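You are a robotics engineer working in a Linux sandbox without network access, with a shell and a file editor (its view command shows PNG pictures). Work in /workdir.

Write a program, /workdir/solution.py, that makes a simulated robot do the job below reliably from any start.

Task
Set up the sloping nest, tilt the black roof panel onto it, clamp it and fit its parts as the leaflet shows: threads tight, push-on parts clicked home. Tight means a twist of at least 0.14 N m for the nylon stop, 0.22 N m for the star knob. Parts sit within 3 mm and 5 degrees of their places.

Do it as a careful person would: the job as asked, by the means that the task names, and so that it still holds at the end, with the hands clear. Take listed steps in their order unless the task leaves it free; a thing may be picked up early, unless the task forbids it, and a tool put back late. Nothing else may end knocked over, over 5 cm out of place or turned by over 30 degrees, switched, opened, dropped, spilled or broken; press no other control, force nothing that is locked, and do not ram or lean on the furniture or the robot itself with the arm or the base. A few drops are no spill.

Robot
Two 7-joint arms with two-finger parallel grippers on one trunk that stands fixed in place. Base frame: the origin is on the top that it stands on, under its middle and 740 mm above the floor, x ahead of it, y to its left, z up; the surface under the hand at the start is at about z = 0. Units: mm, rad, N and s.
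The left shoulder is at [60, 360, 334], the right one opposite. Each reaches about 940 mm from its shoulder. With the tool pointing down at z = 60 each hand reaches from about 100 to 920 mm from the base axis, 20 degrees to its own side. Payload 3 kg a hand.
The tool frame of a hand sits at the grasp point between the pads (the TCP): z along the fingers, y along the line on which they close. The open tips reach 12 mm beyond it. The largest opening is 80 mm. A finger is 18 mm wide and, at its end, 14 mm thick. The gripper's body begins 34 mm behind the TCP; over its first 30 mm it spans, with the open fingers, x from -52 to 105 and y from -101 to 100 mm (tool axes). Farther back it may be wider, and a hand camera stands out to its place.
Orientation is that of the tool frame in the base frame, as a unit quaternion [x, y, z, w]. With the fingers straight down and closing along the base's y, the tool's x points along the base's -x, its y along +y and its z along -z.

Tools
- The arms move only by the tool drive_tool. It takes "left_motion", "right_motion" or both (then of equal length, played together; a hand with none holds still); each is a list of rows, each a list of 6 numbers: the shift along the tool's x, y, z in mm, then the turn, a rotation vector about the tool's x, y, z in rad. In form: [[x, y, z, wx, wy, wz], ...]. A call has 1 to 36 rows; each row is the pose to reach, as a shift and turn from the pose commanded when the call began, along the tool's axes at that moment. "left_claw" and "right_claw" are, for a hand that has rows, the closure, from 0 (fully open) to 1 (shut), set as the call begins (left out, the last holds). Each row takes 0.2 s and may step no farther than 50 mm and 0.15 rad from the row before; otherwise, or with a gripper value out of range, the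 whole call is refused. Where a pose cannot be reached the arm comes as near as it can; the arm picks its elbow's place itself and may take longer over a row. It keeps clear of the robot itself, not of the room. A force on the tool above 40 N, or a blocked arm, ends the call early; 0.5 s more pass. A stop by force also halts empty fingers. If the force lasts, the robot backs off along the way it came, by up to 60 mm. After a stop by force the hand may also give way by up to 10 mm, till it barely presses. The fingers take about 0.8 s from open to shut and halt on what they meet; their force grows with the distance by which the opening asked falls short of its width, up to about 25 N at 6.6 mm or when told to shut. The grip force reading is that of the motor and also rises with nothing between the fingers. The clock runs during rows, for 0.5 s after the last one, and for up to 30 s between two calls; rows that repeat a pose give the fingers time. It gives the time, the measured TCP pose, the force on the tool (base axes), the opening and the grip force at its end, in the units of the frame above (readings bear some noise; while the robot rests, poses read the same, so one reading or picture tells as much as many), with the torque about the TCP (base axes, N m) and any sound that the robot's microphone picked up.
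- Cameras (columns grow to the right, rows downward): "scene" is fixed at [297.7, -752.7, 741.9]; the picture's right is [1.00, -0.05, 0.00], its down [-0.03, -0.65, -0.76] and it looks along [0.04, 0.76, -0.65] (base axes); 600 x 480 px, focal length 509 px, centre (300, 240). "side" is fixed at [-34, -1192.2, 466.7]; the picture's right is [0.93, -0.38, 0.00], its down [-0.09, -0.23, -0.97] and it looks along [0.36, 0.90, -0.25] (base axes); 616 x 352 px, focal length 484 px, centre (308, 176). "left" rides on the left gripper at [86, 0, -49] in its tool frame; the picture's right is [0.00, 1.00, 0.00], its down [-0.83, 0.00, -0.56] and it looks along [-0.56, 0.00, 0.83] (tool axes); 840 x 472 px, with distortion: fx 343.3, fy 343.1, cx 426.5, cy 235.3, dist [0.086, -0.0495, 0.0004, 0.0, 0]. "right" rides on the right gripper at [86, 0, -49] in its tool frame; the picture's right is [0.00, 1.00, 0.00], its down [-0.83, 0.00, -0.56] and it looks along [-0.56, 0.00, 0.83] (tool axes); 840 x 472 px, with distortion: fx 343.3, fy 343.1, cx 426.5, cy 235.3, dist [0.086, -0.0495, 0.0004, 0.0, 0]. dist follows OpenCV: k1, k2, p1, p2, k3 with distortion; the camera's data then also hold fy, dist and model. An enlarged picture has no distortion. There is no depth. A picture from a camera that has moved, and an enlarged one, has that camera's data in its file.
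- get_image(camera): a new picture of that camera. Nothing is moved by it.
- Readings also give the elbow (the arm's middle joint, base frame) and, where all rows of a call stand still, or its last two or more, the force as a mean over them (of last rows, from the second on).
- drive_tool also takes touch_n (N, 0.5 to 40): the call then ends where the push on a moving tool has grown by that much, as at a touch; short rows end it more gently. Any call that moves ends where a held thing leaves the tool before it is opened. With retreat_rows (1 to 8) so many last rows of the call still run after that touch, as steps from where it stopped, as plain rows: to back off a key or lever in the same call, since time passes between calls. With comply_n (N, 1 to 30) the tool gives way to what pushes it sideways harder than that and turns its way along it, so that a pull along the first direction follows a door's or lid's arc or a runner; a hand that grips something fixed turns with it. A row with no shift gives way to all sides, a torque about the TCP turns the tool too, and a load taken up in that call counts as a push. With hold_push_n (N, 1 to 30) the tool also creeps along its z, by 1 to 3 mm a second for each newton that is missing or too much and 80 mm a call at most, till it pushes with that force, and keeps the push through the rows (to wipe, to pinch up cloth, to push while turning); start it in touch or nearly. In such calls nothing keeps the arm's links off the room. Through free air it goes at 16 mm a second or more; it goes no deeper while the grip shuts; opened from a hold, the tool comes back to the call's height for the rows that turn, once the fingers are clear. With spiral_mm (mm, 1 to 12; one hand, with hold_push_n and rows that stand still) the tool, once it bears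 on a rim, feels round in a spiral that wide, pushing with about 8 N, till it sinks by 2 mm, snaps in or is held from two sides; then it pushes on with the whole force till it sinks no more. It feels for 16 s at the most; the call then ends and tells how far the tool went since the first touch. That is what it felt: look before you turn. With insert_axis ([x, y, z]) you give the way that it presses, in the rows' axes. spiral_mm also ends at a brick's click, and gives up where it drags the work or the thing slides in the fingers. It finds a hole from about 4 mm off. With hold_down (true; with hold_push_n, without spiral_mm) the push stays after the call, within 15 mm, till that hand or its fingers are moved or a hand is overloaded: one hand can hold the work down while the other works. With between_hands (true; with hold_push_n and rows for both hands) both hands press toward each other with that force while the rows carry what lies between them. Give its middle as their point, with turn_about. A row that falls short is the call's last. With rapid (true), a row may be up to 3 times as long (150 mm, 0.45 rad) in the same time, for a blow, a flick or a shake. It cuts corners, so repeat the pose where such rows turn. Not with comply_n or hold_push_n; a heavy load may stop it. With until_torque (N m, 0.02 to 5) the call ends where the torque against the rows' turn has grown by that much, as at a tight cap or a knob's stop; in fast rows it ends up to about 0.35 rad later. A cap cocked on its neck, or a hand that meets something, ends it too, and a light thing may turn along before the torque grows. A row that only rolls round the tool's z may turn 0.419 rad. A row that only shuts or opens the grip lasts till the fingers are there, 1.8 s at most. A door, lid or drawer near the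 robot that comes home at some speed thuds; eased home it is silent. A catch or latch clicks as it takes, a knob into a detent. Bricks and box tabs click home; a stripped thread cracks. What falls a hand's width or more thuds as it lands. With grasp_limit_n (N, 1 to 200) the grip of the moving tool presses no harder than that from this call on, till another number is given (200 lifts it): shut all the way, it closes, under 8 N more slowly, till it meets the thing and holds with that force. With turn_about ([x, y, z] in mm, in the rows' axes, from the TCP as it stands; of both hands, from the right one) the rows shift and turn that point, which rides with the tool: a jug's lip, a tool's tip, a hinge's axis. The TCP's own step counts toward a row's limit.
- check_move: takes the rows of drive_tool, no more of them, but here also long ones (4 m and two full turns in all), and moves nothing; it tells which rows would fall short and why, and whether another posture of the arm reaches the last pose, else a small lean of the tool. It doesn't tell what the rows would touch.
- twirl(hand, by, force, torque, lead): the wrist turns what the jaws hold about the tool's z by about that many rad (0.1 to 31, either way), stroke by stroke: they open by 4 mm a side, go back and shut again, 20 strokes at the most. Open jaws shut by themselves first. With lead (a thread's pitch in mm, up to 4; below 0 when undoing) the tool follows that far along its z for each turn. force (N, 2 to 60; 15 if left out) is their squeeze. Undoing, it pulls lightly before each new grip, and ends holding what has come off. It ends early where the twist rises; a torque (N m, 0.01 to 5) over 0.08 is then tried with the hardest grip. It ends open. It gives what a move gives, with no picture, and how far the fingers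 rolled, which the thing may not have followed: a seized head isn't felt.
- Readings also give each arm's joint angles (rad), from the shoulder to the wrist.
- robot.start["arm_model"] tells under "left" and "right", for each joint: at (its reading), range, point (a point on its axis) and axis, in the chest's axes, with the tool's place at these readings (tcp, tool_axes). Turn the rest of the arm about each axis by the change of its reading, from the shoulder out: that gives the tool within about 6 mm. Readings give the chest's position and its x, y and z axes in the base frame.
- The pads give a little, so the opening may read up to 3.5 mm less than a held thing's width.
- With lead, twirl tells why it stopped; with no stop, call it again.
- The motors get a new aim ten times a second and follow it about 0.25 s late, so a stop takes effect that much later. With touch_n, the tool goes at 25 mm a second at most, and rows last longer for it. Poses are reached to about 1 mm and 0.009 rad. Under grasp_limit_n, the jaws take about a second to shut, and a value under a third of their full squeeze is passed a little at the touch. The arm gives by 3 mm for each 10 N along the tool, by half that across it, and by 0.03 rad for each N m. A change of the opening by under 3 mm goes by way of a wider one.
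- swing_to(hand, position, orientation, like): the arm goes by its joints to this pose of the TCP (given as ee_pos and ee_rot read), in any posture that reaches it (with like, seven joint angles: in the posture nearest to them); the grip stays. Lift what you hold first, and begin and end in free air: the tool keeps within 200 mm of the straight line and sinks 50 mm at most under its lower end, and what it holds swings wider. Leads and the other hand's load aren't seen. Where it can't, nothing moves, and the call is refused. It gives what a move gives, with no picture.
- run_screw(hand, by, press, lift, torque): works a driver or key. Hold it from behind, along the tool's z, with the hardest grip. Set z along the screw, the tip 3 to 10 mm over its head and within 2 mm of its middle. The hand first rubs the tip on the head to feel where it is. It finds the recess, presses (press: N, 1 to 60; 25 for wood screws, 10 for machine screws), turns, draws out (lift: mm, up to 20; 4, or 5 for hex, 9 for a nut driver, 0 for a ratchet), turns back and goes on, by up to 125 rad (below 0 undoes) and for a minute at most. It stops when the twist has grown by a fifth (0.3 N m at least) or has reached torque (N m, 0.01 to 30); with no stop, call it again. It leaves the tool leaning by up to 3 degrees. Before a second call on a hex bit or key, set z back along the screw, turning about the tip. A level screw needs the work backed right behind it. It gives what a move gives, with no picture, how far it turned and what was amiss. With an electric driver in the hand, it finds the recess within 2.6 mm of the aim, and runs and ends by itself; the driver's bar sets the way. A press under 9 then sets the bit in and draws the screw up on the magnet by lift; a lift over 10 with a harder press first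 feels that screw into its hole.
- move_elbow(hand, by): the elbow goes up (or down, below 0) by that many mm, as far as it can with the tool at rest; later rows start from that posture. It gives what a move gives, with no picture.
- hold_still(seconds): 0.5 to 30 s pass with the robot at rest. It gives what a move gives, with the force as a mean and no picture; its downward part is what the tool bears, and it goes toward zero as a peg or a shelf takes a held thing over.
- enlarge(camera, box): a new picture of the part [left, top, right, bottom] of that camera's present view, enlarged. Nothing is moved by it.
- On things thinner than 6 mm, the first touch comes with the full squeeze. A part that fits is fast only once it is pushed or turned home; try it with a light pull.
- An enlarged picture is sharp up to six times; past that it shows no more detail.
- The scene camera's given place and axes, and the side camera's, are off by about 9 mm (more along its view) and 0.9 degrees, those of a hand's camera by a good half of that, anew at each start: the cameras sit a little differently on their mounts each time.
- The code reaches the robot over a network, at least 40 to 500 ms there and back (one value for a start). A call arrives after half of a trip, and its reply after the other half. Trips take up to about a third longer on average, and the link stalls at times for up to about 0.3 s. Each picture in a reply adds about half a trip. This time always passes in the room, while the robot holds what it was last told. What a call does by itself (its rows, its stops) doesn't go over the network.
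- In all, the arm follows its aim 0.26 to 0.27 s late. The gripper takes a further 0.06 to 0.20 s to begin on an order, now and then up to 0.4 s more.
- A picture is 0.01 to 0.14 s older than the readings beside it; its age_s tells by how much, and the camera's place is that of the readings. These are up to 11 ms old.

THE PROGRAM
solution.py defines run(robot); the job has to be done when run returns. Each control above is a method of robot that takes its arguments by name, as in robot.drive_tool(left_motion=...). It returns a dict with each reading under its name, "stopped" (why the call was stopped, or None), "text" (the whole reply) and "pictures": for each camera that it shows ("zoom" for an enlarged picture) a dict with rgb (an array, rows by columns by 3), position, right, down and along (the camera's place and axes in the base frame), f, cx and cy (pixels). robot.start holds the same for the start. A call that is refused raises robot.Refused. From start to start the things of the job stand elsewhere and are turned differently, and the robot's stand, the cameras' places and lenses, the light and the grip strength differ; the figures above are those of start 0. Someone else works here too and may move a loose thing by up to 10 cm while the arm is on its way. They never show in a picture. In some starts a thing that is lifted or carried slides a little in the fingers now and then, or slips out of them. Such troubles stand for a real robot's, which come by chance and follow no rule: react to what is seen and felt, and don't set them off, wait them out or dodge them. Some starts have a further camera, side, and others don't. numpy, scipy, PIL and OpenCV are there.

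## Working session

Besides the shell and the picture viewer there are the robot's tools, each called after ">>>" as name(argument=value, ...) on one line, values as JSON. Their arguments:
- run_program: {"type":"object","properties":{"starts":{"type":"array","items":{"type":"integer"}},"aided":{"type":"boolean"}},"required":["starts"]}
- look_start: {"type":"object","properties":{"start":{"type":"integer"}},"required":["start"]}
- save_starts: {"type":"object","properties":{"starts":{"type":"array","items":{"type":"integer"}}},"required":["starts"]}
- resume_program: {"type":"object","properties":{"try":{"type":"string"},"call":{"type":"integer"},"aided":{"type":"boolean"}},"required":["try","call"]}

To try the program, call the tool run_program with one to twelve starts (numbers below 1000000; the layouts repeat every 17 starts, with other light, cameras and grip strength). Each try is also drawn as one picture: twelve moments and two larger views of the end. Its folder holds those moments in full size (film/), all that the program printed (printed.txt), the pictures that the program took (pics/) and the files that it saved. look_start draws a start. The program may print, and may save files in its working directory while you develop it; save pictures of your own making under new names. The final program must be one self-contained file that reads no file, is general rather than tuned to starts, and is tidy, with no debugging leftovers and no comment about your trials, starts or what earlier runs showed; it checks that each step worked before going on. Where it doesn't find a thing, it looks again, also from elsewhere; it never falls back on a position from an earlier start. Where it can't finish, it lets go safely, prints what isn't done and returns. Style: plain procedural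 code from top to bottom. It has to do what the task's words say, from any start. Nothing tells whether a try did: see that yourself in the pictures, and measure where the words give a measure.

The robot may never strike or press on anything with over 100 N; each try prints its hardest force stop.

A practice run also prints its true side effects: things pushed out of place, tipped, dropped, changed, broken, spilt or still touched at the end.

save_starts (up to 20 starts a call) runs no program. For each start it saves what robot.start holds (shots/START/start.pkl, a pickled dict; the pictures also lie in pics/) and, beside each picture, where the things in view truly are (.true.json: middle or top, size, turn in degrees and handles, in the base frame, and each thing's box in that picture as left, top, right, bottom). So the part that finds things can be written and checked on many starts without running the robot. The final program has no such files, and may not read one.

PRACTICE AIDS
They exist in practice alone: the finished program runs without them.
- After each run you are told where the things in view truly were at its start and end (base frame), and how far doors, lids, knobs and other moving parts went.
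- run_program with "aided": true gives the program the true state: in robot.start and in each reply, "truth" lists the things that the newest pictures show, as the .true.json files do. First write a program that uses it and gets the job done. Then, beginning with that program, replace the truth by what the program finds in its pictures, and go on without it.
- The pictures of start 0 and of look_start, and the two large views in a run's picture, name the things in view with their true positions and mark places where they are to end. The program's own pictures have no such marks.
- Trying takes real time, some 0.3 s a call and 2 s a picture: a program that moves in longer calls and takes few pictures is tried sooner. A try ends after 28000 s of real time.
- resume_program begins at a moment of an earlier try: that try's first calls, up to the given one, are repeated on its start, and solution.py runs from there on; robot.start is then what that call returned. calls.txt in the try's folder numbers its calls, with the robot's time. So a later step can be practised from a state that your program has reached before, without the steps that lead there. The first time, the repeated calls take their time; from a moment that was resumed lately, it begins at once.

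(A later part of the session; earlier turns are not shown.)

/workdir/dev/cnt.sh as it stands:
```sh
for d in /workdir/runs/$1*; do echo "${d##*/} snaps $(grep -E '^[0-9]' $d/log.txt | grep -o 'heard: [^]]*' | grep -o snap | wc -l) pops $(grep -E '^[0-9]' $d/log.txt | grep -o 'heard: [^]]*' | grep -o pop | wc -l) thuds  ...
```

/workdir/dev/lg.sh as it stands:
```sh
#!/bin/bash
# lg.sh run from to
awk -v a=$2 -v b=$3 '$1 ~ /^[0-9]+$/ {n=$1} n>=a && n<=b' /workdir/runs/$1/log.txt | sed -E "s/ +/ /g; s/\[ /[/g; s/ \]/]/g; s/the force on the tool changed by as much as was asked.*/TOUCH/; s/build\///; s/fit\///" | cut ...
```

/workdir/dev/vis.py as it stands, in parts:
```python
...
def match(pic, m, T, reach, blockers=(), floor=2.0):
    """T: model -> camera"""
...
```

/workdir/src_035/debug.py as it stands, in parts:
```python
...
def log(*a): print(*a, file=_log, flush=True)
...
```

>>> run_program(starts=[375,381,388,392,398,405,378,383,384,377,372,373])

```text
start 375: the program ran to its end; ended at 661 s after 324 calls; force stops 0; side effects: none; picture: runs/035_start375/film.png
truly, at the start (base frame, mm): black roof panel middle [345.0, 555.0, 46.0], turned 0.0 degrees; clamp bar middle [203.0, -20.0, 7.0], turned -121.0 degrees; rail slider middle [296.0, -157.0, 18.0], turned -80.0 degrees; clamp bar middle [138.0, -40.0, 7.0], turned -99.0 degrees; rail slider middle [351.0, -264.0, 18.0], turned -94.0 degrees; rest pad middle [211.0, 398.0, 11.0], turned -74.0 degrees; rest pad middle [220.0, 305.0, 11.0], turned -91.0 degrees; rest pad middle [220.0, 224.0, 11.0], turned -84.0 degrees; rest pad middle [154.0, 152.0, 11.0], turned -89.0 degrees; nylon stop middle [217.0, 86.0, 26.0], turned -113.0 degrees; nylon stop middle [118.0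, 103.0, 26.0], turned -104.0 degrees; star knob middle [269.0, -56.0, 15.0], turned -74.0 degrees; rail buffer middle [318.0, -24.0, 17.0], turned -95.0 degrees; drain spout middle [456.0, -17.0, 17.0], turned -93.0 degrees; star knob middle [231.0, -134.0, 15.0], turned -80.0 degrees; rail buffer middle [320.0, -119.0, 17.0], turned -65.0 degrees
truly, at the end (base frame, mm): black roof panel middle [345.0, 555.0, 46.0], turned 0.0 degrees; clamp bar middle [203.0, -20.0, 7.0], turned -121.0 degrees; rail slider middle [296.0, -157.0, 18.0], turned -80.0 degrees; clamp bar middle [138.0, -40.0, 7.0], turned -99.0 degrees; rail slider middle [351.0, -264.0, 18.0], turned -94.0 degrees; rest pad middle [319.0, 90.0, 97.0], turned -166.0 degrees; rest pad middle [319.0, 310.0, 97.0], turned -62.0 degrees; rest pad middle [423.0, 310.0, 157.0], turned -80.0 degrees; rest pad middle [423.0, 90.0, 157.0], turned -80.0 degrees; nylon stop middle [217.0, 86.0, 26.0], turned -113.0 degrees; nylon stop middle [262.0, 270.0, 81.0], turned -119.0 degrees; star knob middle [269.0, -56.0, 15.0], turned -74.0 degrees; rail buffer middle [318.0, -24.0, 17.0], turned -95.0 degrees; drain spout middle [456.0, -17.0, 17.0], turned -93.0 degrees; star knob middle [231.0, -134.0, 15.0], turned -80.0 degrees; rail buffer middle [320.0, -119.0, 17.0], turned -65.0 degrees
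Not finished: the left arm could not be moved aside. Not fitted: nylon stop, roof panel, clamp bar, clamp bar, star knob, star knob, rail buffer, rail buffer, rail slider, rail slider, drain spout, drain spout, motor, control box.

start 381: the program ran to its end; ended at 2483 s after 953 calls; force stops 0; side effects: none; picture: runs/035_start381/film.png
truly, at the start (base frame, mm): black roof panel middle [345.0, 555.0, 46.0], turned 0.0 degrees; clamp bar middle [223.0, -51.0, 7.0], turned -94.0 degrees; rail slider middle [332.0, -187.0, 18.0], turned -96.0 degrees; clamp bar middle [110.0, -98.0, 7.0], turned -94.0 degrees; rail slider middle [450.0, -292.0, 18.0], turned -70.0 degrees; rest pad middle [202.0, 413.0, 11.0], turned -83.0 degrees; rest pad middle [174.0, 298.0, 11.0], turned -122.0 degrees; rest pad middle [238.0, 339.0, 11.0], turned -113.0 degrees; rest pad middle [238.0, 182.0, 11.0], turned -57.0 degrees; nylon stop middle [158.0, 96.0, 26.0], turned -61.0 degrees; nylon stop middle [183.0, 29.0, 26.0], turned -57.0 degrees; star knob middle [275.0, -36.0, 15.0], turned -90.0 degrees; rail buffer middle [360.0, -73.0, 17.0], turned -81.0 degrees; drain spout middle [308.0, -87.0, 17.0], turned -57.0 degrees; star knob middle [189.0, -147.0, 15.0], turned -119.0 degrees; rail buffer middle [435.0, -68.0, 17.0], turned -85.0 degrees
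truly, at the end (base frame, mm): black roof panel middle [360.0, 201.0, 145.0], turned -90.0 degrees; clamp bar middle [358.0, 24.0, 148.0], turned -90.0 degrees; rail slider middle [315.0, 91.0, 135.0], turned 90.0 degrees; clamp bar middle [358.0, 376.0, 148.0], turned 90.0 degrees; rail slider middle [315.0, 312.0, 135.0], turned 90.0 degrees; rest pad middle [319.0, 90.0, 97.0], turned 23.0 degrees; rest pad middle [319.0, 310.0, 97.0], turned -105.0 degrees; rest pad middle [423.0, 90.0, 157.0], turned 165.0 degrees; rest pad middle [423.0, 310.0, 157.0], turned -59.0 degrees; nylon stop middle [262.0, 270.0, 81.0], turned -14.0 degrees; nylon stop middle [262.0, 130.0, 81.0], turned 39.0 degrees; star knob middle [348.0, 24.0, 167.0], turned -75.0 degrees; rail buffer middle [290.0, 311.0, 119.0], turned -88.0 degrees; drain spout middle [292.0, 267.0, 120.0], turned 59.0 degrees; star knob middle [348.0, 376.0, 167.0], turned 72.0 degrees; rail buffer middle [290.0, 91.0, 119.0], turned -79.0 degrees
pick failed rest pad
pick failed rest pad
pick failed rest pad
The module is built.

start 388: the program ran to its end; ended at 551 s after 306 calls; force stops 0; side effects: tn pad2 on the floor; picture: runs/035_start388/film.png
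truly, at the start (base frame, mm): black roof panel middle [345.0, 555.0, 46.0], turned 0.0 degrees; clamp bar middle [193.0, -63.0, 7.0], turned -71.0 degrees; rail slider middle [295.0, -167.0, 18.0], turned -63.0 degrees; clamp bar middle [76.0, -54.0, 7.0], turned -83.0 degrees; rail slider middle [348.0, -274.0, 18.0], turned -108.0 degrees; rest pad middle [140.0, 253.0, 11.0], turned -107.0 degrees; rest pad middle [220.0, 411.0, 11.0], turned -113.0 degrees; rest pad middle [211.0, 306.0, 11.0], turned -121.0 degrees; rest pad middle [222.0, 237.0, 11.0], turned -82.0 degrees; nylon stop middle [144.0, 179.0, 26.0], turned -80.0 degrees; nylon stop middle [189.0, 121.0, 26.0], turned -92.0 degrees; star knob middle [177.0, 29.0, 15.0], turned -88.0 degrees; rail buffer middle [318.0, -22.0, 17.0], turned -122.0 degrees; drain spout middle [263.0, -32.0, 17.0], turned -116.0 degrees; star knob middle [251.0, -91.0, 15.0], turned -124.0 degrees; rail buffer middle [343.0, -87.0, 17.0], turned -108.0 degrees
truly, at the end (base frame, mm): black roof panel middle [345.0, 555.0, 46.0], turned 0.0 degrees; clamp bar middle [193.0, -63.0, 7.0], turned -71.0 degrees; rail slider middle [295.0, -167.0, 18.0], turned -63.0 degrees; clamp bar middle [76.0, -54.0, 7.0], turned -83.0 degrees; rail slider middle [348.0, -274.0, 18.0], turned -108.0 degrees; rest pad middle [423.0, 90.0, 157.0], turned -77.0 degrees; rest pad middle [319.0, 310.0, 97.0], turned -94.0 degrees; rest pad middle [783.0, 1426.0, -726.0], turned 32.0 degrees; rest pad middle [423.0, 310.0, 157.0], turned -79.0 degrees; nylon stop middle [144.0, 179.0, 26.0], turned -80.0 degrees; nylon stop middle [189.0, 121.0, 26.0], turned -92.0 degrees; star knob middle [177.0, 29.0, 15.0], turned -88.0 degrees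; rail buffer middle [318.0, -22.0, 17.0], turned -122.0 degrees; drain spout middle [263.0, -32.0, 17.0], turned -116.0 degrees; star knob middle [251.0, -91.0, 15.0], turned -124.0 degrees; rail buffer middle [343.0, -87.0, 17.0], turned -108.0 degrees
pick failed rest pad
Not finished: a rest pad was not found. Not fitted: rest pad, nylon stop, nylon stop, roof panel, clamp bar, clamp bar, star knob, star knob, rail buffer, rail buffer, rail slider, rail slider, drain spout, drain spout, motor, control box.

start 392: the program ran to its end; ended at 2770 s after 909 calls; force stops 0; side effects: none; picture: runs/035_start392/film.png
truly, at the start (base frame, mm): black roof panel middle [345.0, 555.0, 46.0], turned 0.0 degrees; clamp bar middle [203.0, -20.0, 7.0], turned -121.0 degrees; rail slider middle [296.0, -157.0, 18.0], turned -80.0 degrees; clamp bar middle [138.0, -40.0, 7.0], turned -99.0 degrees; rail slider middle [351.0, -264.0, 18.0], turned -94.0 degrees; rest pad middle [211.0, 398.0, 11.0], turned -74.0 degrees; rest pad middle [220.0, 305.0, 11.0], turned -91.0 degrees; rest pad middle [220.0, 224.0, 11.0], turned -84.0 degrees; rest pad middle [154.0, 152.0, 11.0], turned -89.0 degrees; nylon stop middle [217.0, 86.0, 26.0], turned -113.0 degrees; nylon stop middle [118.0, 103.0, 26.0], turned -104.0 degrees; star knob middle [269.0, -56.0, 15.0], turned -74.0 degrees; rail buffer middle [318.0, -24.0, 17.0], turned -95.0 degrees; drain spout middle [456.0, -17.0, 17.0], turned -93.0 degrees; star knob middle [231.0, -134.0, 15.0], turned -80.0 degrees; rail buffer middle [320.0, -119.0, 17.0], turned -65.0 degrees
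truly, at the end (base frame, mm): black roof panel middle [360.0, 201.0, 145.0], turned -90.0 degrees; clamp bar middle [358.0, 376.0, 148.0], turned 89.0 degrees; rail slider middle [315.0, 310.0, 135.0], turned -90.0 degrees; clamp bar middle [358.0, 25.0, 148.0], turned -90.0 degrees; rail slider middle [315.0, 91.0, 135.0], turned 90.0 degrees; rest pad middle [319.0, 310.0, 97.0], turned -155.0 degrees; rest pad middle [319.0, 90.0, 97.0], turned -85.0 degrees; rest pad middle [423.0, 310.0, 157.0], turned -80.0 degrees; rest pad middle [423.0, 90.0, 157.0], turned -32.0 degrees; nylon stop middle [262.0, 130.0, 81.0], turned -57.0 degrees; nylon stop middle [262.0, 270.0, 81.0], turned -122.0 degrees; star knob middle [348.0, 376.0, 167.0], turned -57.0 degrees; rail buffer middle [290.0, 91.0, 119.0], turned 98.0 degrees; drain spout middle [292.0, 135.0, 120.0], turned 26.0 degrees; star knob middle [348.0, 24.0, 167.0], turned -106.0 degrees; rail buffer middle [290.0, 311.0, 119.0], turned -174.0 degrees
The module is built.

start 398: the program ran to its end; ended at 2505 s after 902 calls; force stops 0; side effects: none; picture: runs/035_start398/film.png
truly, at the start (base frame, mm): black roof panel middle [345.0, 555.0, 46.0], turned 0.0 degrees; clamp bar middle [223.0, -51.0, 7.0], turned -94.0 degrees; rail slider middle [332.0, -187.0, 18.0], turned -96.0 degrees; clamp bar middle [110.0, -98.0, 7.0], turned -94.0 degrees; rail slider middle [450.0, -292.0, 18.0], turned -70.0 degrees; rest pad middle [202.0, 413.0, 11.0], turned -83.0 degrees; rest pad middle [174.0, 298.0, 11.0], turned -122.0 degrees; rest pad middle [238.0, 339.0, 11.0], turned -113.0 degrees; rest pad middle [238.0, 182.0, 11.0], turned -57.0 degrees; nylon stop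 middle [158.0, 96.0, 26.0], turned -61.0 degrees; nylon stop middle [183.0, 29.0, 26.0], turned -57.0 degrees; star knob middle [275.0, -36.0, 15.0], turned -90.0 degrees; rail buffer middle [360.0, -73.0, 17.0], turned -81.0 degrees; drain spout middle [308.0, -87.0, 17.0], turned -57.0 degrees; star knob middle [189.0, -147.0, 15.0], turned -119.0 degrees; rail buffer middle [435.0, -68.0, 17.0], turned -85.0 degrees
truly, at the end (base frame, mm): black roof panel middle [360.0, 201.0, 145.0], turned -90.0 degrees; clamp bar middle [358.0, 24.0, 148.0], turned -90.0 degrees; rail slider middle [315.0, 91.0, 135.0], turned 90.0 degrees; clamp bar middle [358.0, 375.0, 148.0], turned 86.0 degrees; rail slider middle [315.0, 311.0, 135.0], turned 90.0 degrees; rest pad middle [319.0, 90.0, 97.0], turned -144.0 degrees; rest pad middle [319.0, 310.0, 97.0], turned -77.0 degrees; rest pad middle [423.0, 90.0, 157.0], turned 150.0 degrees; rest pad middle [423.0, 310.0, 157.0], turned -60.0 degrees; nylon stop middle [262.0, 270.0, 81.0], turned -12.0 degrees; nylon stop middle [262.0, 130.0, 81.0], turned 43.0 degrees; star knob middle [348.0, 24.0, 167.0], turned -53.0 degrees; rail buffer middle [290.0, 91.0, 119.0], turned -39.0 degrees; drain spout middle [292.0, 267.0, 120.0], turned -76.0 degrees; star knob middle [348.0, 376.0, 167.0], turned -173.0 degrees; rail buffer middle [290.0, 311.0, 119.0], turned -76.0 degrees
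pick failed rest pad
pick failed rest pad
The module is built.

start 405: the program ran to its end; ended at 2293 s after 850 calls; force stops 0; side effects: none; picture: runs/035_start405/film.png
truly, at the start (base frame, mm): black roof panel middle [345.0, 555.0, 46.0], turned 0.0 degrees; clamp bar middle [193.0, -63.0, 7.0], turned -71.0 degrees; rail slider middle [295.0, -167.0, 18.0], turned -63.0 degrees; clamp bar middle [76.0, -54.0, 7.0], turned -83.0 degrees; rail slider middle [348.0, -274.0, 18.0], turned -108.0 degrees; rest pad middle [140.0, 253.0, 11.0], turned -107.0 degrees; rest pad middle [220.0, 411.0, 11.0], turned -113.0 degrees; rest pad middle [211.0, 306.0, 11.0], turned -121.0 degrees; rest pad middle [222.0, 237.0, 11.0], turned -82.0 degrees; nylon stop middle [144.0, 179.0, 26.0], turned -80.0 degrees; nylon stop middle [189.0, 121.0, 26.0], turned -92.0 degrees; star knob middle [177.0, 29.0, 15.0], turned -88.0 degrees; rail buffer middle [318.0, -22.0, 17.0], turned -122.0 degrees; drain spout middle [263.0, -32.0, 17.0], turned -116.0 degrees; star knob middle [251.0, -91.0, 15.0], turned -124.0 degrees; rail buffer middle [343.0, -87.0, 17.0], turned -108.0 degrees
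truly, at the end (base frame, mm): black roof panel middle [360.0, 201.0, 145.0], turned -90.0 degrees; clamp bar middle [358.0, 374.0, 148.0], turned 89.0 degrees; rail slider middle [315.0, 311.0, 135.0], turned -90.0 degrees; clamp bar middle [358.0, 25.0, 148.0], turned -89.0 degrees; rail slider middle [315.0, 91.0, 135.0], turned 90.0 degrees; rest pad middle [423.0, 90.0, 157.0], turned -77.0 degrees; rest pad middle [319.0, 90.0, 97.0], turned 152.0 degrees; rest pad middle [319.0, 310.0, 97.0], turned -87.0 degrees; rest pad middle [423.0, 310.0, 157.0], turned -79.0 degrees; nylon stop middle [262.0, 270.0, 81.0], turned -13.0 degrees; nylon stop middle [262.0, 130.0, 81.0], turned -66.0 degrees; star knob middle [348.0, 376.0, 167.0], turned 123.0 degrees; rail buffer middle [290.0, 91.0, 119.0], turned 59.0 degrees; drain spout middle [292.0, 135.0, 120.0], turned 44.0 degrees; star knob middle [348.0, 24.0, 167.0], turned -169.0 degrees; rail buffer middle [290.0, 311.0, 119.0], turned -113.0 degrees
not fastened nylon stop
not fastened nylon stop
The module is built.

start 378: the program ran to its end; ended at 1613 s after 624 calls; force stops 0; side effects: none; picture: runs/035_start378/film.png
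truly, at the start (base frame, mm): black roof panel middle [345.0, 455.0, 46.0], turned 0.0 degrees; clamp bar middle [172.0, -146.0, 7.0], turned -120.0 degrees; rail slider middle [370.0, -251.0, 18.0], turned -92.0 degrees; clamp bar middle [213.0, -265.0, 7.0], turned -71.0 degrees; rail slider middle [375.0, -310.0, 18.0], turned -75.0 degrees; rest pad middle [164.0, 184.0, 11.0], turned -63.0 degrees; rest pad middle [239.0, 164.0, 11.0], turned -71.0 degrees; rest pad middle [248.0, 77.0, 11.0], turned -122.0 degrees; nylon stop middle [176.0, -8.0, 26.0], turned -98.0 degrees; nylon stop middle [154.0, -70.0, 26.0], turned -52.0 degrees; star knob middle [225.0, -65.0, 15.0], turned -64.0 degrees; rail buffer middle [307.0, -122.0, 17.0], turned -66.0 degrees; drain spout middle [436.0, -205.0, 17.0], turned -126.0 degrees; star knob middle [275.0, -193.0, 15.0], turned -122.0 degrees; rail buffer middle [434.0, -147.0, 17.0], turned -75.0 degrees; drain spout middle [502.0, -156.0, 17.0], turned -74.0 degrees
truly, at the end (base frame, mm): black roof panel middle [360.0, 101.0, 145.0], turned -90.0 degrees; clamp bar middle [358.0, 275.0, 148.0], turned 90.0 degrees; rail slider middle [315.0, 211.0, 135.0], turned 90.0 degrees; clamp bar middle [358.0, -76.0, 148.0], turned -90.0 degrees; rail slider middle [315.0, -10.0, 135.0], turned 90.0 degrees; rest pad middle [423.0, 210.0, 157.0], turned -77.0 degrees; rest pad middle [319.0, 210.0, 97.0], turned -81.0 degrees; rest pad middle [319.0, -10.0, 97.0], turned -161.0 degrees; nylon stop middle [262.0, 170.0, 81.0], turned -84.0 degrees; nylon stop middle [262.0, 30.0, 81.0], turned -64.0 degrees; star knob middle [348.0, 276.0, 167.0], turned 125.0 degrees; rail buffer middle [290.0, -9.0, 119.0], turned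 -79.0 degrees; drain spout middle [292.0, 167.0, 120.0], turned -27.0 degrees; star knob middle [348.0, -76.0, 167.0], turned -108.0 degrees; rail buffer middle [290.0, 211.0, 119.0], turned -71.0 degrees; drain spout middle [292.0, 35.0, 120.0], turned 92.0 degrees
pick failed star knob
The module is built.

start 383: the program ran to its end; ended at 1930 s after 719 calls; force stops 0; side effects: none; picture: runs/035_start383/film.png
truly, at the start (base frame, mm): black roof panel middle [345.0, 455.0, 46.0], turned 0.0 degrees; clamp bar middle [139.0, -114.0, 7.0], turned -90.0 degrees; rail slider middle [414.0, -329.0, 18.0], turned -75.0 degrees; clamp bar middle [189.0, -177.0, 7.0], turned -104.0 degrees; rail slider middle [444.0, -392.0, 18.0], turned -79.0 degrees; rest pad middle [246.0, 161.0, 11.0], turned -80.0 degrees; rest pad middle [204.0, 221.0, 11.0], turned -102.0 degrees; rest pad middle [162.0, 117.0, 11.0], turned -110.0 degrees; rest pad middle [209.0, 23.0, 11.0], turned -55.0 degrees; nylon stop middle [248.0, 114.0, 26.0], turned -85.0 degrees; nylon stop middle [131.0, 56.0, 26.0], turned -98.0 degrees; star knob middle [238.0, -108.0, 15.0], turned -98.0 degrees; rail buffer middle [360.0, -156.0, 17.0], turned -120.0 degrees; drain spout middle [407.0, -119.0, 17.0], turned -82.0 degrees; star knob middle [262.0, -164.0, 15.0], turned -86.0 degrees; rail buffer middle [361.0, -258.0, 17.0], turned -73.0 degrees
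truly, at the end (base frame, mm): black roof panel middle [360.0, 101.0, 145.0], turned -90.0 degrees; clamp bar middle [358.0, 276.0, 148.0], turned 90.0 degrees; rail slider middle [315.0, -9.0, 135.0], turned 90.0 degrees; clamp bar middle [358.0, -76.0, 148.0], turned -90.0 degrees; rail slider middle [315.0, 212.0, 135.0], turned 90.0 degrees; rest pad middle [319.0, -10.0, 97.0], turned 52.0 degrees; rest pad middle [423.0, 210.0, 157.0], turned -25.0 degrees; rest pad middle [423.0, -10.0, 157.0], turned -54.0 degrees; rest pad middle [319.0, 210.0, 97.0], turned -42.0 degrees; nylon stop middle [262.0, 30.0, 81.0], turned -64.0 degrees; nylon stop middle [262.0, 170.0, 81.0], turned -39.0 degrees; star knob middle [348.0, -76.0, 167.0], turned -168.0 degrees; rail buffer middle [290.0, -9.0, 119.0], turned 73.0 degrees; drain spout middle [292.0, 35.0, 120.0], turned 47.0 degrees; star knob middle [348.0, 276.0, 167.0], turned -61.0 degrees; rail buffer middle [290.0, 211.0, 119.0], turned 177.0 degrees
pick failed nylon stop
not fastened nylon stop
The module is built.

start 384: the program ran to its end; ended at 1768 s after 700 calls; force stops 0; side effects: none; picture: runs/035_start384/film.png
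truly, at the start (base frame, mm): black roof panel middle [345.0, 455.0, 46.0], turned 0.0 degrees; clamp bar middle [197.0, -188.0, 7.0], turned -89.0 degrees; rail slider middle [393.0, -289.0, 18.0], turned -59.0 degrees; clamp bar middle [192.0, -279.0, 7.0], turned -86.0 degrees; rail slider middle [310.0, -359.0, 18.0], turned -83.0 degrees; rest pad middle [138.0, 176.0, 11.0], turned -70.0 degrees; rest pad middle [197.0, 262.0, 11.0], turned -105.0 degrees; rest pad middle [218.0, 155.0, 11.0], turned -114.0 degrees; rest pad middle [192.0, 76.0, 11.0], turned -60.0 degrees; nylon stop middle [164.0, -20.0, 26.0], turned -63.0 degrees; nylon stop middle [100.0, 39.0, 26.0], turned -98.0 degrees; star knob middle [284.0, -162.0, 15.0], turned -62.0 degrees; rail buffer middle [345.0, -127.0, 17.0], turned -90.0 degrees; drain spout middle [422.0, -175.0, 17.0], turned -73.0 degrees; star knob middle [189.0, -111.0, 15.0], turned -77.0 degrees; rail buffer middle [358.0, -183.0, 17.0], turned -60.0 degrees
truly, at the end (base frame, mm): black roof panel middle [360.0, 99.0, 145.0], turned -90.0 degrees; clamp bar middle [358.0, 274.0, 148.0], turned 90.0 degrees; rail slider middle [316.0, 210.0, 135.0], turned -90.0 degrees; clamp bar middle [358.0, -76.0, 148.0], turned -90.0 degrees; rail slider middle [315.0, -11.0, 135.0], turned -90.0 degrees; rest pad middle [423.0, -10.0, 157.0], turned -23.0 degrees; rest pad middle [319.0, 210.0, 97.0], turned -76.0 degrees; rest pad middle [319.0, -10.0, 97.0], turned 154.0 degrees; rest pad middle [423.0, 210.0, 157.0], turned -4.0 degrees; nylon stop middle [262.0, 30.0, 81.0], turned 109.0 degrees; nylon stop middle [262.0, 170.0, 81.0], turned -105.0 degrees; star knob middle [348.0, -76.0, 167.0], turned -168.0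 degrees; rail buffer middle [290.0, -11.0, 119.0], turned 120.0 degrees; drain spout middle [292.0, 165.0, 120.0], turned 60.0 degrees; star knob middle [348.0, 276.0, 167.0], turned -110.0 degrees; rail buffer middle [290.0, 209.0, 119.0], turned -90.0 degrees
The module is built.

start 377: the program ran to its end; ended at 1661 s after 668 calls; force stops 0; side effects: none; picture: runs/035_start377/film.png
truly, at the start (base frame, mm): black roof panel middle [395.0, 505.0, 46.0], turned 0.0 degrees; clamp bar middle [295.0, -50.0, 7.0], turned -106.0 degrees; rail slider middle [412.0, -251.0, 18.0], turned -99.0 degrees; clamp bar middle [236.0, -78.0, 7.0], turned -84.0 degrees; rail slider middle [237.0, -172.0, 18.0], turned -77.0 degrees; rest pad middle [174.0, 294.0, 11.0], turned -124.0 degrees; rest pad middle [269.0, 257.0, 11.0], turned -123.0 degrees; rest pad middle [301.0, 198.0, 11.0], turned -60.0 degrees; rest pad middle [298.0, 137.0, 11.0], turned -89.0 degrees; nylon stop middle [184.0, 170.0, 26.0], turned -114.0 degrees; nylon stop middle [196.0, 35.0, 26.0], turned -124.0 degrees; star knob middle [309.0, -121.0, 15.0], turned -101.0 degrees; rail buffer middle [383.0, -90.0, 17.0], turned -63.0 degrees; drain spout middle [528.0, -85.0, 17.0], turned -126.0 degrees; star knob middle [298.0, -183.0, 15.0], turned -106.0 degrees; rail buffer middle [403.0, -180.0, 17.0], turned -57.0 degrees
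truly, at the end (base frame, mm): black roof panel middle [410.0, 151.0, 145.0], turned -90.0 degrees; clamp bar middle [408.0, -26.0, 148.0], turned -90.0 degrees; rail slider middle [365.0, 261.0, 135.0], turned -90.0 degrees; clamp bar middle [408.0, 326.0, 148.0], turned 90.0 degrees; rail slider middle [365.0, 41.0, 135.0], turned -90.0 degrees; rest pad middle [369.0, 260.0, 97.0], turned -92.0 degrees; rest pad middle [473.0, 260.0, 157.0], turned -121.0 degrees; rest pad middle [369.0, 40.0, 97.0], turned -72.0 degrees; rest pad middle [473.0, 40.0, 157.0], turned -152.0 degrees; nylon stop middle [312.0, 220.0, 81.0], turned -43.0 degrees; nylon stop middle [312.0, 80.0, 81.0], turned -118.0 degrees; star knob middle [398.0, 326.0, 167.0], turned -110.0 degrees; rail buffer middle [340.0, 41.0, 119.0], turned 134.0 degrees; drain spout middle [342.0, 85.0, 120.0], turned 36.0 degrees; star knob middle [398.0, -26.0, 167.0], turned -108.0 degrees; rail buffer middle [340.0, 261.0, 119.0], turned 33.0 degrees
pick failed rest pad
The module is built.

start 372: the program ran to its end; ended at 1590 s after 609 calls; force stops 0; side effects: none; picture: runs/035_start372/film.png
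truly, at the start (base frame, mm): black roof panel middle [395.0, 455.0, 46.0], turned 0.0 degrees; clamp bar middle [234.0, -130.0, 7.0], turned -72.0 degrees; rail slider middle [436.0, -272.0, 18.0], turned -55.0 degrees; clamp bar middle [201.0, -259.0, 7.0], turned -87.0 degrees; rail slider middle [373.0, -353.0, 18.0], turned -71.0 degrees; rest pad middle [191.0, 245.0, 11.0], turned -78.0 degrees; rest pad middle [252.0, 278.0, 11.0], turned -122.0 degrees; rest pad middle [266.0, 142.0, 11.0], turned -111.0 degrees; rest pad middle [236.0, 83.0, 11.0], turned -83.0 degrees; nylon stop middle [258.0, -1.0, 26.0], turned -79.0 degrees; nylon stop middle [179.0, 71.0, 26.0], turned -104.0 degrees; star knob middle [297.0, -154.0, 15.0], turned -88.0 degrees; rail buffer middle [408.0, -151.0, 17.0], turned -67.0 degrees; drain spout middle [344.0, -132.0, 17.0], turned -117.0 degrees; star knob middle [296.0, -227.0, 15.0], turned -110.0 degrees; rail buffer middle [481.0, -146.0, 17.0], turned -109.0 degrees
truly, at the end (base frame, mm): black roof panel middle [410.0, 100.0, 145.0], turned -90.0 degrees; clamp bar middle [408.0, -75.0, 148.0], turned -90.0 degrees; rail slider middle [365.0, 211.0, 135.0], turned 90.0 degrees; clamp bar middle [408.0, 276.0, 148.0], turned 90.0 degrees; rail slider middle [365.0, -11.0, 135.0], turned -90.0 degrees; rest pad middle [369.0, 210.0, 97.0], turned -79.0 degrees; rest pad middle [369.0, -10.0, 97.0], turned -25.0 degrees; rest pad middle [473.0, 210.0, 157.0], turned -65.0 degrees; nylon stop middle [312.0, 30.0, 81.0], turned -31.0 degrees; nylon stop middle [312.0, 170.0, 81.0], turned -113.0 degrees; star knob middle [398.0, 276.0, 167.0], turned -108.0 degrees; rail buffer middle [340.0, 210.0, 119.0],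 turned -58.0 degrees; drain spout middle [342.0, 34.0, 120.0], turned 37.0 degrees; star knob middle [398.0, -76.0, 167.0], turned -173.0 degrees; rail buffer middle [340.0, -10.0, 119.0], turned 63.0 degrees; drain spout middle [342.0, 166.0, 120.0], turned -74.0 degrees
The module is built.

start 373: the program ran to its end; ended at 1638 s after 627 calls; force stops 0; side effects: none; picture: runs/035_start373/film.png
truly, at the start (base frame, mm): black roof panel middle [395.0, 405.0, 46.0], turned 0.0 degrees; clamp bar middle [265.0, -193.0, 7.0], turned -127.0 degrees; rail slider middle [308.0, -300.0, 18.0], turned -80.0 degrees; clamp bar middle [241.0, -282.0, 7.0], turned -80.0 degrees; rail slider middle [365.0, -393.0, 18.0], turned -78.0 degrees; rest pad middle [291.0, 171.0, 11.0], turned -78.0 degrees; rest pad middle [235.0, 164.0, 11.0], turned -60.0 degrees; rest pad middle [299.0, 97.0, 11.0], turned -92.0 degrees; rest pad middle [226.0, 12.0, 11.0], turned -69.0 degrees; nylon stop middle [260.0, -64.0, 26.0], turned -61.0 degrees; nylon stop middle [190.0, -112.0, 26.0], turned -122.0 degrees; star knob middle [268.0, -121.0, 15.0], turned -125.0 degrees; rail buffer middle [378.0, -184.0, 17.0], turned -80.0 degrees; drain spout middle [376.0, -221.0, 17.0], turned -73.0 degrees; star knob middle [330.0, -217.0, 15.0], turned -95.0 degrees; rail buffer middle [392.0, -259.0, 17.0], turned -95.0 degrees
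truly, at the end (base frame, mm): black roof panel middle [410.0, 51.0, 145.0], turned -90.0 degrees; clamp bar middle [408.0, 225.0, 148.0], turned 90.0 degrees; rail slider middle [365.0, -58.0, 135.0], turned -90.0 degrees; clamp bar middle [408.0, -125.0, 148.0], turned -90.0 degrees; rail slider middle [365.0, 162.0, 135.0], turned -90.0 degrees; rest pad middle [369.0, 160.0, 97.0], turned -6.0 degrees; rest pad middle [473.0, 160.0, 157.0], turned -2.0 degrees; rest pad middle [369.0, -60.0, 97.0], turned 177.0 degrees; rest pad middle [473.0, -60.0, 157.0], turned -40.0 degrees; nylon stop middle [312.0, -20.0, 81.0], turned -145.0 degrees; nylon stop middle [312.0, 120.0, 81.0], turned -143.0 degrees; star knob middle [398.0, -126.0, 167.0], turned 123.0 degrees; rail buffer middle [340.0, -59.0, 119.0], turned 81.0 degrees; drain spout middle [342.0, -15.0, 120.0], turned 65.0 degrees; star knob middle [398.0, 226.0, 167.0], turned -107.0 degrees; rail buffer middle [340.0, 161.0, 119.0], turned 38.0 degrees
pick failed rest pad
pick failed rest pad
pick failed rest pad
pick failed rest pad
The module is built.
```

```bash
cd /workdir && S='s/ M \[[^]]*\]//; s/travel\/swing\/swing_once/SW/'; bash dev/cnt.sh 035; bash dev/lg.sh 035_start375 304 330 260 | sed -E "$S"; echo; grep -n "left the tool\|thud" runs/035_start388/log.txt | cut -c1-200
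```

```text
035_start372 snaps 10 pops 0 thuds 1 torque 8
035_start373 snaps 10 pops 0 thuds 0 torque 8
035_start375 snaps 4 pops 0 thuds 0 torque 2
035_start377 snaps 10 pops 0 thuds 0 torque 8
035_start378 snaps 10 pops 0 thuds 0 torque 8
035_start381 snaps 10 pops 0 thuds 0 torque 8
035_start383 snaps 10 pops 0 thuds 0 torque 8
035_start384 snaps 10 pops 0 thuds 0 torque 8
035_start388 snaps 3 pops 0 thuds 2 torque 0
035_start392 snaps 10 pops 0 thuds 0 torque 8
035_start398 snaps 10 pops 0 thuds 0 torque 8
035_start405 snaps 10 pops 0 thuds 0 torque 8
304 643.7 pick/make_room/travel/drive l {'touch_n': 10} [244.4 943.1 286.3] F [1. -0.6 -0.9] w 47.1 0.0 ['left hand out of reach, approached as far as the arm can: row 1 (row 1: the arm would meet the other arm; shor']
305 stand_clear/SW swing_to REFUSED it found no way there; nothing moved [236.44 948.13 318.78] [0.65 -0.5 -1.9 1.9 0. 1. -0.8]
305 645.0 stand_clear/SW l [244.4 943.1 286.3] F [0.4 -0.7 0.5] w 47.1 0.0 ['left hand out of reach, approached as far as the arm can: row 3 (row 3: the arm would meet the other arm; shor']
306 645.8 stand_clear/travel/drive l {'touch_n': 10} [244.4 943.1 286.3] F [0.7 -0.2 -0.3] w 47.1 0.0 ['left hand out of reach, approached as far as the arm can: row 1 (row 1: the arm would meet the other arm; shor']
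307 stand_clear/SW swing_to REFUSED it found no way there; nothing moved [236.44 948.13 318.78] [0.65 -0.5 -1.9 1.9 0. 1. -0.8]
307 647.2 stand_clear/SW l [244.4 943.1 286.3] F [0. 0.4 0.5] w 47.1 0.1 ['left hand out of reach, approached as far as the arm can: row 4 (row 4: the arm would meet the other arm; shor']
308 648.0 stand_clear/travel/drive l {'touch_n': 10} [244.4 943.1 286.3] F [0.3 0.3 -1.] w 47.1 0.2 ['left hand out of reach, approached as far as the arm can: row 1 (row 1: the arm would meet the other arm; shor']
309 stand_clear/SW swing_to REFUSED it found no way there; nothing moved [236.44 948.13 318.78] [0.65 -0.5 -1.9 1.9 0. 1. -0.8]
309 649.5 stand_clear/SW l [244.4 943.1 286.3] F [-0.3 -1. -0.6] w 47.1 0.2 ['left hand out of reach, approached as far as the arm can: row 4 (row 4: the arm would meet the other arm; shor']
310 650.2 stand_clear/travel/drive l {'touch_n': 10} [244.4 943.1 286.3] F [-0.2 0.3 1.1] w 47.1 0.0 ['left hand out of reach, approached as far as the arm can: row 1 (row 1: the arm would meet the other arm; shor']
311 stand_clear/SW swing_to REFUSED it found no way there; nothing moved [236.44 948.13 318.78] [0.65 -0.5 -1.9 1.9 0. 1. -0.8]
311 651.5 stand_clear/SW l [244.4 943.1 286.3] F [-1. -0.2 1.1] w 47.1 0.1 ['left hand out of reach, approached as far as the arm can: row 3 (row 3: the arm would meet the other arm; shor']
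312 652.3 stand_clear/travel/drive l {'touch_n': 10} [244.4 943.1 286.3] F [0.5 -0.2 0.3] w 47.1 0.1 ['left hand out of reach, approached as far as the arm can: row 1 (row 1: the arm would meet the other arm; shor']
313 655.8 stand_clear/SW r [545.5 -284.7 359.7] F [1. 0.6 0.] w 37.3 0.0 
314 657.8 stand_clear/SW r [517.9 -641.6 431.6] F [0.8 -0.2 0.5] w 37.3 0.1 
315 660.6 stand_clear/SW r [237.2 -948.6 319.1] F [-0.4 -0.3 0.1] w 37.3 0.0 

221:202 388.0 set_down/travel/swing/swing_once r  [405.  105.4 268.9] F [ 2.6 -1.4 -0.8] M [-0.13 -0.14  0.01] w 0.0 19.3 ['heard: thud, thud', 'stopped (right hand): the held thing left the tool; the
222:203 391.2 look/travel/swing/swing_once r  [393.3 152.1 301.1] F [-0.2 -0.1  0.4] M [ 0.    0.02 -0.06] w 0.0 19.5 ['heard: thud, thud']
```

```bash
cd /workdir && S='s/ M \[[^]]*\]//; s/travel\/swing\/swing_once/SW/; s/out of reach, approached as far as the arm can//'; bash dev/lg.sh 035_start375 293 299 240 | sed -E "$S"; echo;  bash dev/lg.sh 035_start388 150 204 200 | sed -E "$S" | grep -v "look\|reach/drive"
```

```text
293 630.6 fasten/tighten r {'by': 0.5, 'force': 20, 'torque': 0.2, 'lead': 1.25} [259.7 270.1 83.2] F [0.5 0.8 -0.1] w 37.3 0.1 ['fingers rolled: 0.017', 'strokes: 2', 'stopped: the twist at the wrist rose to the torque
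294 632.6 fasten/withdraw/drive r [245.3 270.6 109.2] F [0.1 -0.6 0.1] w 37.3 0.0 
295 633.8 fasten/withdraw/drive r [244. 270.5 135.7] F [0.2 0.1 0.5] w 37.3 0.0 
296 PIC 38 fit
 seen nylon stop 0 > {'snap': 4, 'pop': 0}
 = plan_direct {{nylon stop <[216.3 85.3 0.1] [-0. 0. -4.]>} right cost 0.0 grasp <[0. 0. 26.] [180. 0. 180.]> q[1.23 0.24 0.01 2.49 -0. 0.41 1.31]} 0.7s
297 make_room/SW swing_to REFUSED it found no way there; nothing moved [236.44 948.13 318.78] [0.65 -0.5 -1.9 1.9 0. 1. -0.8]
297 636.6 make_room/SW l [242.8 943. 285.] F [0.8 0.6 0.1] w 47.1 0.0 ['left hand : row 6 (row 6: the arm would meet the other arm; shor']
298 637.3 pick/make_room/travel/drive l {'touch_n': 10} [242.8 943.1 285.2] F [0.8 0.3 -1.] w 47.1 0.0 ['left hand : row 1 (row 1: the arm would meet the other arm; shor']
299 make_room/SW swing_to REFUSED it found no way there; nothing moved [236.44 948.13 318.78] [0.65 -0.5 -1.9 1.9 0. 1. -0.8]
299 639.0 make_room/SW l [244.4 943.1 286.3] F [0.6 0.6 -0.2] w 47.1 0.0 ['left hand : row 5 (row 5: the arm would meet the other arm; shor']

150 PIC 29 pick
 = confirm <[219.9 410.7 0.1] [0. -0. 10.7]> 0.1s
151 297.8 pick/drive r {'touch_n': 6} [224.1 405.6 59.3] F [0. 0.7 0.3] w 34.1 0.1 
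152 299.8 pick/drive r {'touch_n': 6} [221.3 410.5 28.1] F [-0.7 -0.3 0.4] w 34.1 0.0 
153 300.8 pick/set_fingers/stay r {'right_claw': 1.0} [221.4 410.5 28.2] F [-0. -0.1 -0.3] w 26.8 26.9 
154 302.8 pick/drive r [226.6 401.7 97.1] F [-0.1 -0.6 -0.5] w 26.8 27.3 
155 PIC 30 set_down/in_hand/in_hand
 in hand <[0.3 0.1 -0.1] [-0. 0. -0.]>
 = plan_direct {{rest pad <[440. -80. 0.1] [0. 0. 0.]>} right cost 0.0 grasp <[0. 0. 16.] [180. 0. -105.]> q[0.63 0.27 0. 2.49 -0. 0.39 -0.67]} 0.5s
156 305.9 make_room/SW l [236.6 948.1 319.] F [0.2 0.2 0.3] w 79.9 0.0 
157 307.5 set_down/SW r [297.7 382.6 237.6] F [-0.1 0.3 0.] w 26.8 27.4 
158 310.2 set_down/SW r [447.1 -87.8 250.8] F [-1.2 -1. 0.5] w 26.8 26.9 
159 311.5 set_down/SW r [447.3 -87.7 97.6] F [-0.6 0.6 0.4] w 26.8 26.9 
160 314.1 set_down/drive r {'touch_n': 4} [440.1 -81.3 53.3] F [0.2 -0.4 0.9] w 26.8 26.8 
161 317.1 set_down/drive r {'touch_n': 3} [441.4 -81.2 29.3] F [-0.4 -0.6 -1.2] w 26.8 27.1 ['stopped in row 12 (right hand): TOUCH
162 318.1 set_down/set_fingers/stay r {'right_claw': 0.42} [441.4 -81.2 29.3] F [0. 0.6 -1.] w 46.7 0.1 
163 319.9 set_down/drive r [447.4 -87.7 98.1] F [0.2 1.6 0.5] w 46.7 0.1 
 = plan_direct {{rest pad <[440. -80. 0.1] [0. 0. 0.]>} right cost 0.0 grasp <[0. 0. 16.] [180. 0. -105.]> q[0.63 0.27 0. 2.49 -0. 0.39 -0.67]} 0.8s
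164 321.8 pick/set_fingers/stay r {'right_claw': 0.53} [447.4 -87.5 97.9] F [0.4 0.5 0.] w 37.7 0.1 
165 323.4 pick/SW r [453.7 -74.8 199.] F [0.5 -0.2 -0.3] w 37.7 0.1 
166 326.0 pick/SW r [464.5 -92.4 181.6] F [-0.2 -0.8 0.] w 37.7 0.1 
167 327.1 pick/SW r [439.8 -79.6 86.9] F [0.5 0.2 0.2] w 37.7 0.1 
169 PIC 31 pick
 = confirm <[439. -82.1 0.1] [0. -0. 0.]> 0.1s
171 330.6 pick/drive r {'touch_n': 6} [439.3 -82.4 47.3] F [0.4 0.3 0.3] w 37.7 0.1 
172 332.6 pick/drive r {'touch_n': 6} [438.6 -81.3 16.1] F [0.2 0. 0.1] w 37.7 0.1 
173 333.9 pick/set_fingers/stay r {'right_claw': 1.0} [438.8 -81.2 16.5] F [-0.9 0. -0.5] w 27.3 27.6 
174 335.9 pick/drive r [438.8 -83. 86.3] F [0.2 -1.2 -0.6] w 27.3 26.9 
175 337.2 make_room/SW l [223. 951.3 369.2] F [-0. -0.6 0.1] w 79.9 0.1 
176 338.7 carry/SW r [438.3 -83.6 250.2] F [-0.4 0.1 0.3] w 27.3 26.8 
177 340.9 carry/SW r [307. 309.9 144.2] F [-0.3 -0.3 0.1] w 27.4 26.9 
179 PIC 32 fasten/in_hand/in_hand
 in hand <[0.3 0.4 -0.2] [0. 0. -0.]>
182 346.0 fasten/insert/drive r {'touch_n': 4} [313.6 309.9 107.3] F [-3.9 -0.3 1.4] w 27.2 27.4 ['stopped in row 6 (right hand): TOUCH
183 348.6 fasten/insert/stay r {'hold_push_n': 10} [316.8 310.1 101.6] F [-0.2 0.7 -7.8] w 27.2 26.5 ['heard: snap']
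184 350.1 fasten/set_fingers/stay r {'right_claw': 0.53} [316.9 310.1 101.5] F [-0.2 0.4 -0.8] w 37.9 0.0 
185 351.9 fasten/withdraw/drive r [304.8 309.1 123.3] F [-0.5 0.1 0.2] w 37.9 0.1 
186 353.2 fasten/withdraw/drive r [301.5 310.1 153.2] F [-0.1 -0.2 0.5] w 37.9 0.0 
187 PIC 33 fit
 seen rest pad 0 > {'snap': 3, 'pop': 0}
 = plan_direct None 4.5s
 = plan_any {{rest pad <[218.4 356.5 0.1] [0. -0. 2.7]>} right cost 0.0 grasp <[4.1 0. 26.4] [180. -2.7 -0.]> q[0.64 1.24 1.1 1.36 -1.18 1.19 -1.29]} 7.6s
188 366.8 make_room/SW l [203.1 948.2 440.6] F [0.2 0.5 0.1] w 79.9 0.0 
189 367.8 pick/set_fingers/stay r {'right_claw': 0.57} [301.3 310.2 153.1] F [-0.2 -0.1 0.6] w 34.2 0.1 
190 369.6 pick/SW r [408. 256.1 263.9] F [-0.7 -0.2 -0.2] w 34.2 0.1 
191 371.7 pick/SW r [220.8 355.7 96.7] F [-0.4 -0.6 0.1] w 34.2 0.0 
193 PIC 34 pick
 = confirm <[217.8 356.5 0.1] [-0. 0. 2.7]> 0.1s
194 374.2 pick/drive r {'touch_n': 6} [221.6 355.7 57.8] F [0.5 -0.1 0.7] w 34.2 0.1 
195 376.2 pick/drive r {'touch_n': 6} [221. 357.4 26.3] F [0.8 0.1 -0.2] w 34.2 0.1 
197 378.0 pick/set_fingers/stay r {'right_claw': 1.0} [222.1 356.3 27.2] F [0.2 0.5 -0.1] w 26.8 26.9 
198 380.0 pick/drive r [220.9 355.2 95.8] F [0.8 -0.4 0.7] w 26.8 26.9 
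199 PIC 35 set_down/in_hand/in_hand
 in hand <[-1. -0.2 0.3] [-0. -0. 0.]>
 = plan_direct {{rest pad <[440. -80. 0.1] [0. 0. -90.]>} right cost 0.0 grasp <[0. 0. 16.] [180. 0. -15.]> q[0.63 0.27 0. 2.49 -0. 0.39 -0.67]} 0.7s
200 383.0 make_room/SW l [236.5 948. 318.9] F [0.1 0.1 0.6] w 79.9 0.0 
201 385.8 set_down/SW r [232.8 356.7 389.5] F [0.1 -0.6 0.9] w 26.8 26.5 
202 388.0 set_down/SW r [405. 105.4 268.9] F [2.6 -1.4 -0.8] w 0.0 19.3 ['heard: thud, thud', 'stopped (right hand): the held thing left the tool; the command
```

```bash
cd /workdir && cat > dev/t45.py <<'E'
import glob,re,numpy as np
for d in sorted(glob.glob('/workdir/runs/0[1-3]*_*')):
    try: L=open(d+'/log.txt').read().split('\n')
    except: continue
    if 'restore' in L[0]: continue
    P=open(d+'/printed.txt').read() if glob.glob(d+'/printed.txt') else ''
    t0=0
    for i,l in enumerate(L):
        m=re.match(r'(\d+) ([\d.]+) (\S+) \w .*?\[([-\d. ]+)\] F',l)
        if m and "claw': 1.0" in l and 'pick' in l or m and 'lift_panel/set_f' in l: t0=float(m[2]); p0=np.array(m[4].split(),float)
        if m and 'left the tool' in l:
            nxt=next((x for x in L[i:] if re.search(r'= plan_(direct|any) \{',x)),'')
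            k=re.search(r'\{\{(.*?>)',nxt)
            print(d[14:],m[1],m[3].split('/')[0]+'/'+m[3].split('/')[-1],'dt %.1f'%(float(m[2])-t0),'from',p0.round().astype(int),'at',np.array(m[4].split(),float).round().astype(int),'->',re.sub(' +',' ',k[1])[:42] if k else 'LOST')
E
python dev/t45.py
```

```text
014_start0 304 place_panel/drive dt 170.4 from [ 272 -118   27] at [467 493 207] -> clamp bar <[ 193.3 -103. 0.1] [ 0. -0. 163
014_start1 393 place_panel/drive dt 176.8 from [217  85  27] at [422 639 216] -> clamp bar <[202.7 -20.9 0.1] [ 0. 0. 149.1
014_start3 306 place_panel/drive dt 180.9 from [196  35  26] at [470 592 212] -> clamp bar <[236.5 -79.5 0.1] [ -0. 0. -174
017_start1 345 look_down/swing dt 3.2 from [203 -20  20] at [214 -14 101] -> clamp bar <[165.6 17.3 0.1] [ 0. 0. -148.6
017_start107 458 build/drive dt 2.7 from [ 424 -375   31] at [ 425 -375  100] -> rail slider <[ 411.5 -370.3 0. ] [-0. -0. 
017_start116 506 fit/swing dt 4.9 from [343 -87  33] at [343 -94 300] -> rail buffer <[379.4 -94.2 0.1] [ 0. -0. 0.
017_start116 663 look_down/swing dt 3.4 from [ 296 -167   34] at [ 301 -164  102] -> rail slider <[ 303.1 -163. 0. ] [ -0. -0. 
018_start2 266 fit/swing dt 8.8 from [181  41  23] at [189  61 156] -> nylon stop <[202.6 84.4 0.1] [0. 0. 0.5]>
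018_start2 522 carry/swing dt 6.6 from [390 227 183] at [382 226 216] -> star knob <[230.9 255.3 15.7] [-17.2 90. 4
018_start2 789 fit/swing dt 47.4 from [181  40  27] at [184  31  97] -> star knob <[ 236.2 -181.9 8.4] [ -0. 69. -
018_start2 1159 fit/drive dt 5.8 from [ 303 -144   33] at [ 295 -146  136] -> LOST
021_start122 253 build/drive dt 5.7 from [376 581  50] at [423 656 114] -> clamp bar <[236.3 -79.4 0.1] [ 0. 0. -174.
023_start201 381 build/drive dt 2.5 from [ 76 -54  17] at [ 78 -69  84] -> clamp bar <[ 82.1 -59.6 0.1] [ 0. 0. -177.
023_start201 634 carry/swing_once dt 12.9 from [264 -31  20] at [283 130 300] -> drain spout <[ 344.8 -228.1 9.5] [ 7.7 90.
023_start213 167 build/drive dt 2.6 from [241 163  20] at [221 166  81] -> rest pad <[272.2 157.8 14. ] [175.3 90. -1
023_start216 149 build/drive dt 2.5 from [295   8  24] at [289   5  94] -> rest pad <[295.1 214.6 0.1] [-0. -0. 7.6]>
023_start216 378 build/drive dt 2.2 from [178 -82  19] at [173 -77  82] -> clamp bar <[172.9 -86.1 0.1] [ 0. 0. -156.
023_start216 698 set_down/swing_once dt 5.6 from [ 556 -154   30] at [ 468 -309  205] -> motor <[ 451.9 -227.7 0.1] [-0. -0. -5.6]>
025_start209 83 look/swing_once dt 2.9 from [184  49  16] at [183  48  86] -> rest pad <[266. 145.3 0.1] [ 0. -0. 10.1]>
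025_start209 227 fit/drive dt 24.5 from [178  97  17] at [216  65  43] -> rest pad <[169.5 -14.5 14. ] [-90. 30. 120
025_start209 966 carry/swing_once dt 7.3 from [ 376 -254   21] at [408 -81 251] -> drain spout <[ 425.1 -256.4 0.1] [ 0. -0. 
025_start209 1198 set_down/swing_once dt 6.8 from [ 766 -390   26] at [ 637 -347  145] -> motor <[ 706.2 -319.1 32.2] [180. 0. 73.1]
025_start209 1214 fit/drive dt 2.7 from [ 689 -314   17] at [ 674 -312   83] -> motor <[ 706.3 -332.7 32.2] [180. -0. 52.8
025_start209 1230 fit/drive dt 2.1 from [ 696 -324   23] at [ 683 -319   79] -> motor <[ 704. -327.7 32.2] [180. -0. 59.3]
025_start209 1362 fit/drive dt 2.4 from [ 520 -427   17] at [ 520 -426   85] -> control box <[ 508.4 -433.5 0.1] [-0. 0. 6
025_start214 104 carry/swing_once dt 7.0 from [138 176  16] at [408 128 433] -> rest pad <[196.5 261.7 0.1] [ 0. -0. 1.]>
025_start214 315 fit/drive dt 1.5 from [59 39 20] at [64 47 43] -> rest pad <[51.2 20.1 14. ] [-0.5 90. 45.9]
025_start214 821 fit/drive dt 2.8 from [ 194 -279   20] at [ 204 -281   88] -> clamp bar <[ 166.1 -271.7 0.1] [ 0. -0. 14
025_start214 1015 fit/drive dt 2.4 from [ 159 -236   20] at [ 162 -230   89] -> clamp bar <[ 161.2 -231.1 0.1] [ 0. -0. -1
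026_start305 565 carry/swing_once dt 5.8 from [ 518 -198   27] at [ 677 -385  456] -> motor <[ 814.2 -461.6 32.2] [180. -0. 144.
026_start310 543 build/drive dt 2.1 from [ 588 -192   20] at [ 590 -198   81] -> motor <[ 586.7 -177.2 0.1] [ 0. -0. 9.7]>
026_start315 564 carry/swing_once dt 7.4 from [ 556 -208   27] at [486   8 301] -> motor <[ 679.1 -392.5 32.2] [ 180. 0. -117
026_start315 707 build/drive dt 2.3 from [ 462 -206   24] at [ 462 -205   82] -> control box <[ 461.3 -205.7 0.1] [ 0. -0. 
026_start316 317 build/drive dt 2.0 from [ 193 -278   19] at [ 201 -280   77] -> clamp bar <[ 198.3 -279.6 0.1] [ 0. 0. 174
027_start308 235 build/drive dt 17.6 from [376 480  50] at [498 138 261] -> LOST
027_start320 168 set_down/swing_once dt 39.9 from [221 410  26] at [582 415 268] -> LOST
027_start322 251 build/drive dt 2.0 from [ 266 -193   19] at [ 261 -198   70] -> clamp bar <[ 241.7 -282.7 0.1] [ 0. -0. -1
027_start330 199 build/drive dt 2.0 from [197 412  26] at [206 411  80] -> rest pad <[174.3 298.4 0.1] [ 0. -0. 12.6]
027_start330 278 set_down/swing_once dt 8.3 from [200 413  28] at [492 604 244] -> rest pad <[356.5 635.7 53. ] [-96.7 89.8 -
027_start333 106 make_room/swing_once dt 3.1 from [138 176  16] at [257 920 179] -> rest pad <[196.6 262.4 0.1] [-0. -0. 9.4]>
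027_start333 216 look/swing_once dt 2.9 from [ 619 -245   16] at [ 618 -246   86] -> rest pad <[ 616.7 -290.3 22. ] [180. -0. 7
027_start333 412 build/drive dt 2.2 from [ 190 -280   20] at [ 198 -277   84] -> clamp bar <[ 189.9 -282.4 0.1] [ 0. 0. -17
027_start333 799 build/drive dt 2.6 from [ 462 -317   16] at [ 461 -317   86] -> control box <[ 459.6 -295.8 0.1] [-0. -0. 
031_start354 203 make_room/swing_once dt 8.0 from [143 180  28] at [250 270 127] -> nylon stop <[187.9 122.2 0.1] [0. 0. 0.6]>
031_start371 661 build/drive dt 2.4 from [ 392 -198   25] at [ 390 -198   85] -> control box <[ 375.8 -196.8 0.1] [ 0. 0. 1
035_start372 567 carry/swing_once dt 6.4 from [ 437 -342   24] at [406  38 253] -> control box <[ 443.1 -255.4 0.1] [ 0. 0. 8
035_start383 318 build/drive dt 4.4 from [324 531  50] at [351 573  94] -> clamp bar <[ 138. -115.2 0.1] [ 0. -0. -17
035_start384 171 carry/swing_once dt 7.8 from [164 -20  26] at [251 170 125] -> nylon stop <[99. 38.1 0.1] [-0. -0. -2.2]>
035_start384 275 build/drive dt 5.0 from [326 529  50] at [373 604 115] -> clamp bar <[ 195.9 -189.8 0.1] [ 0. -0. -1
035_start388 202 set_down/swing_once dt 10.0 from [222 356  27] at [405 105 269] -> LOST
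```

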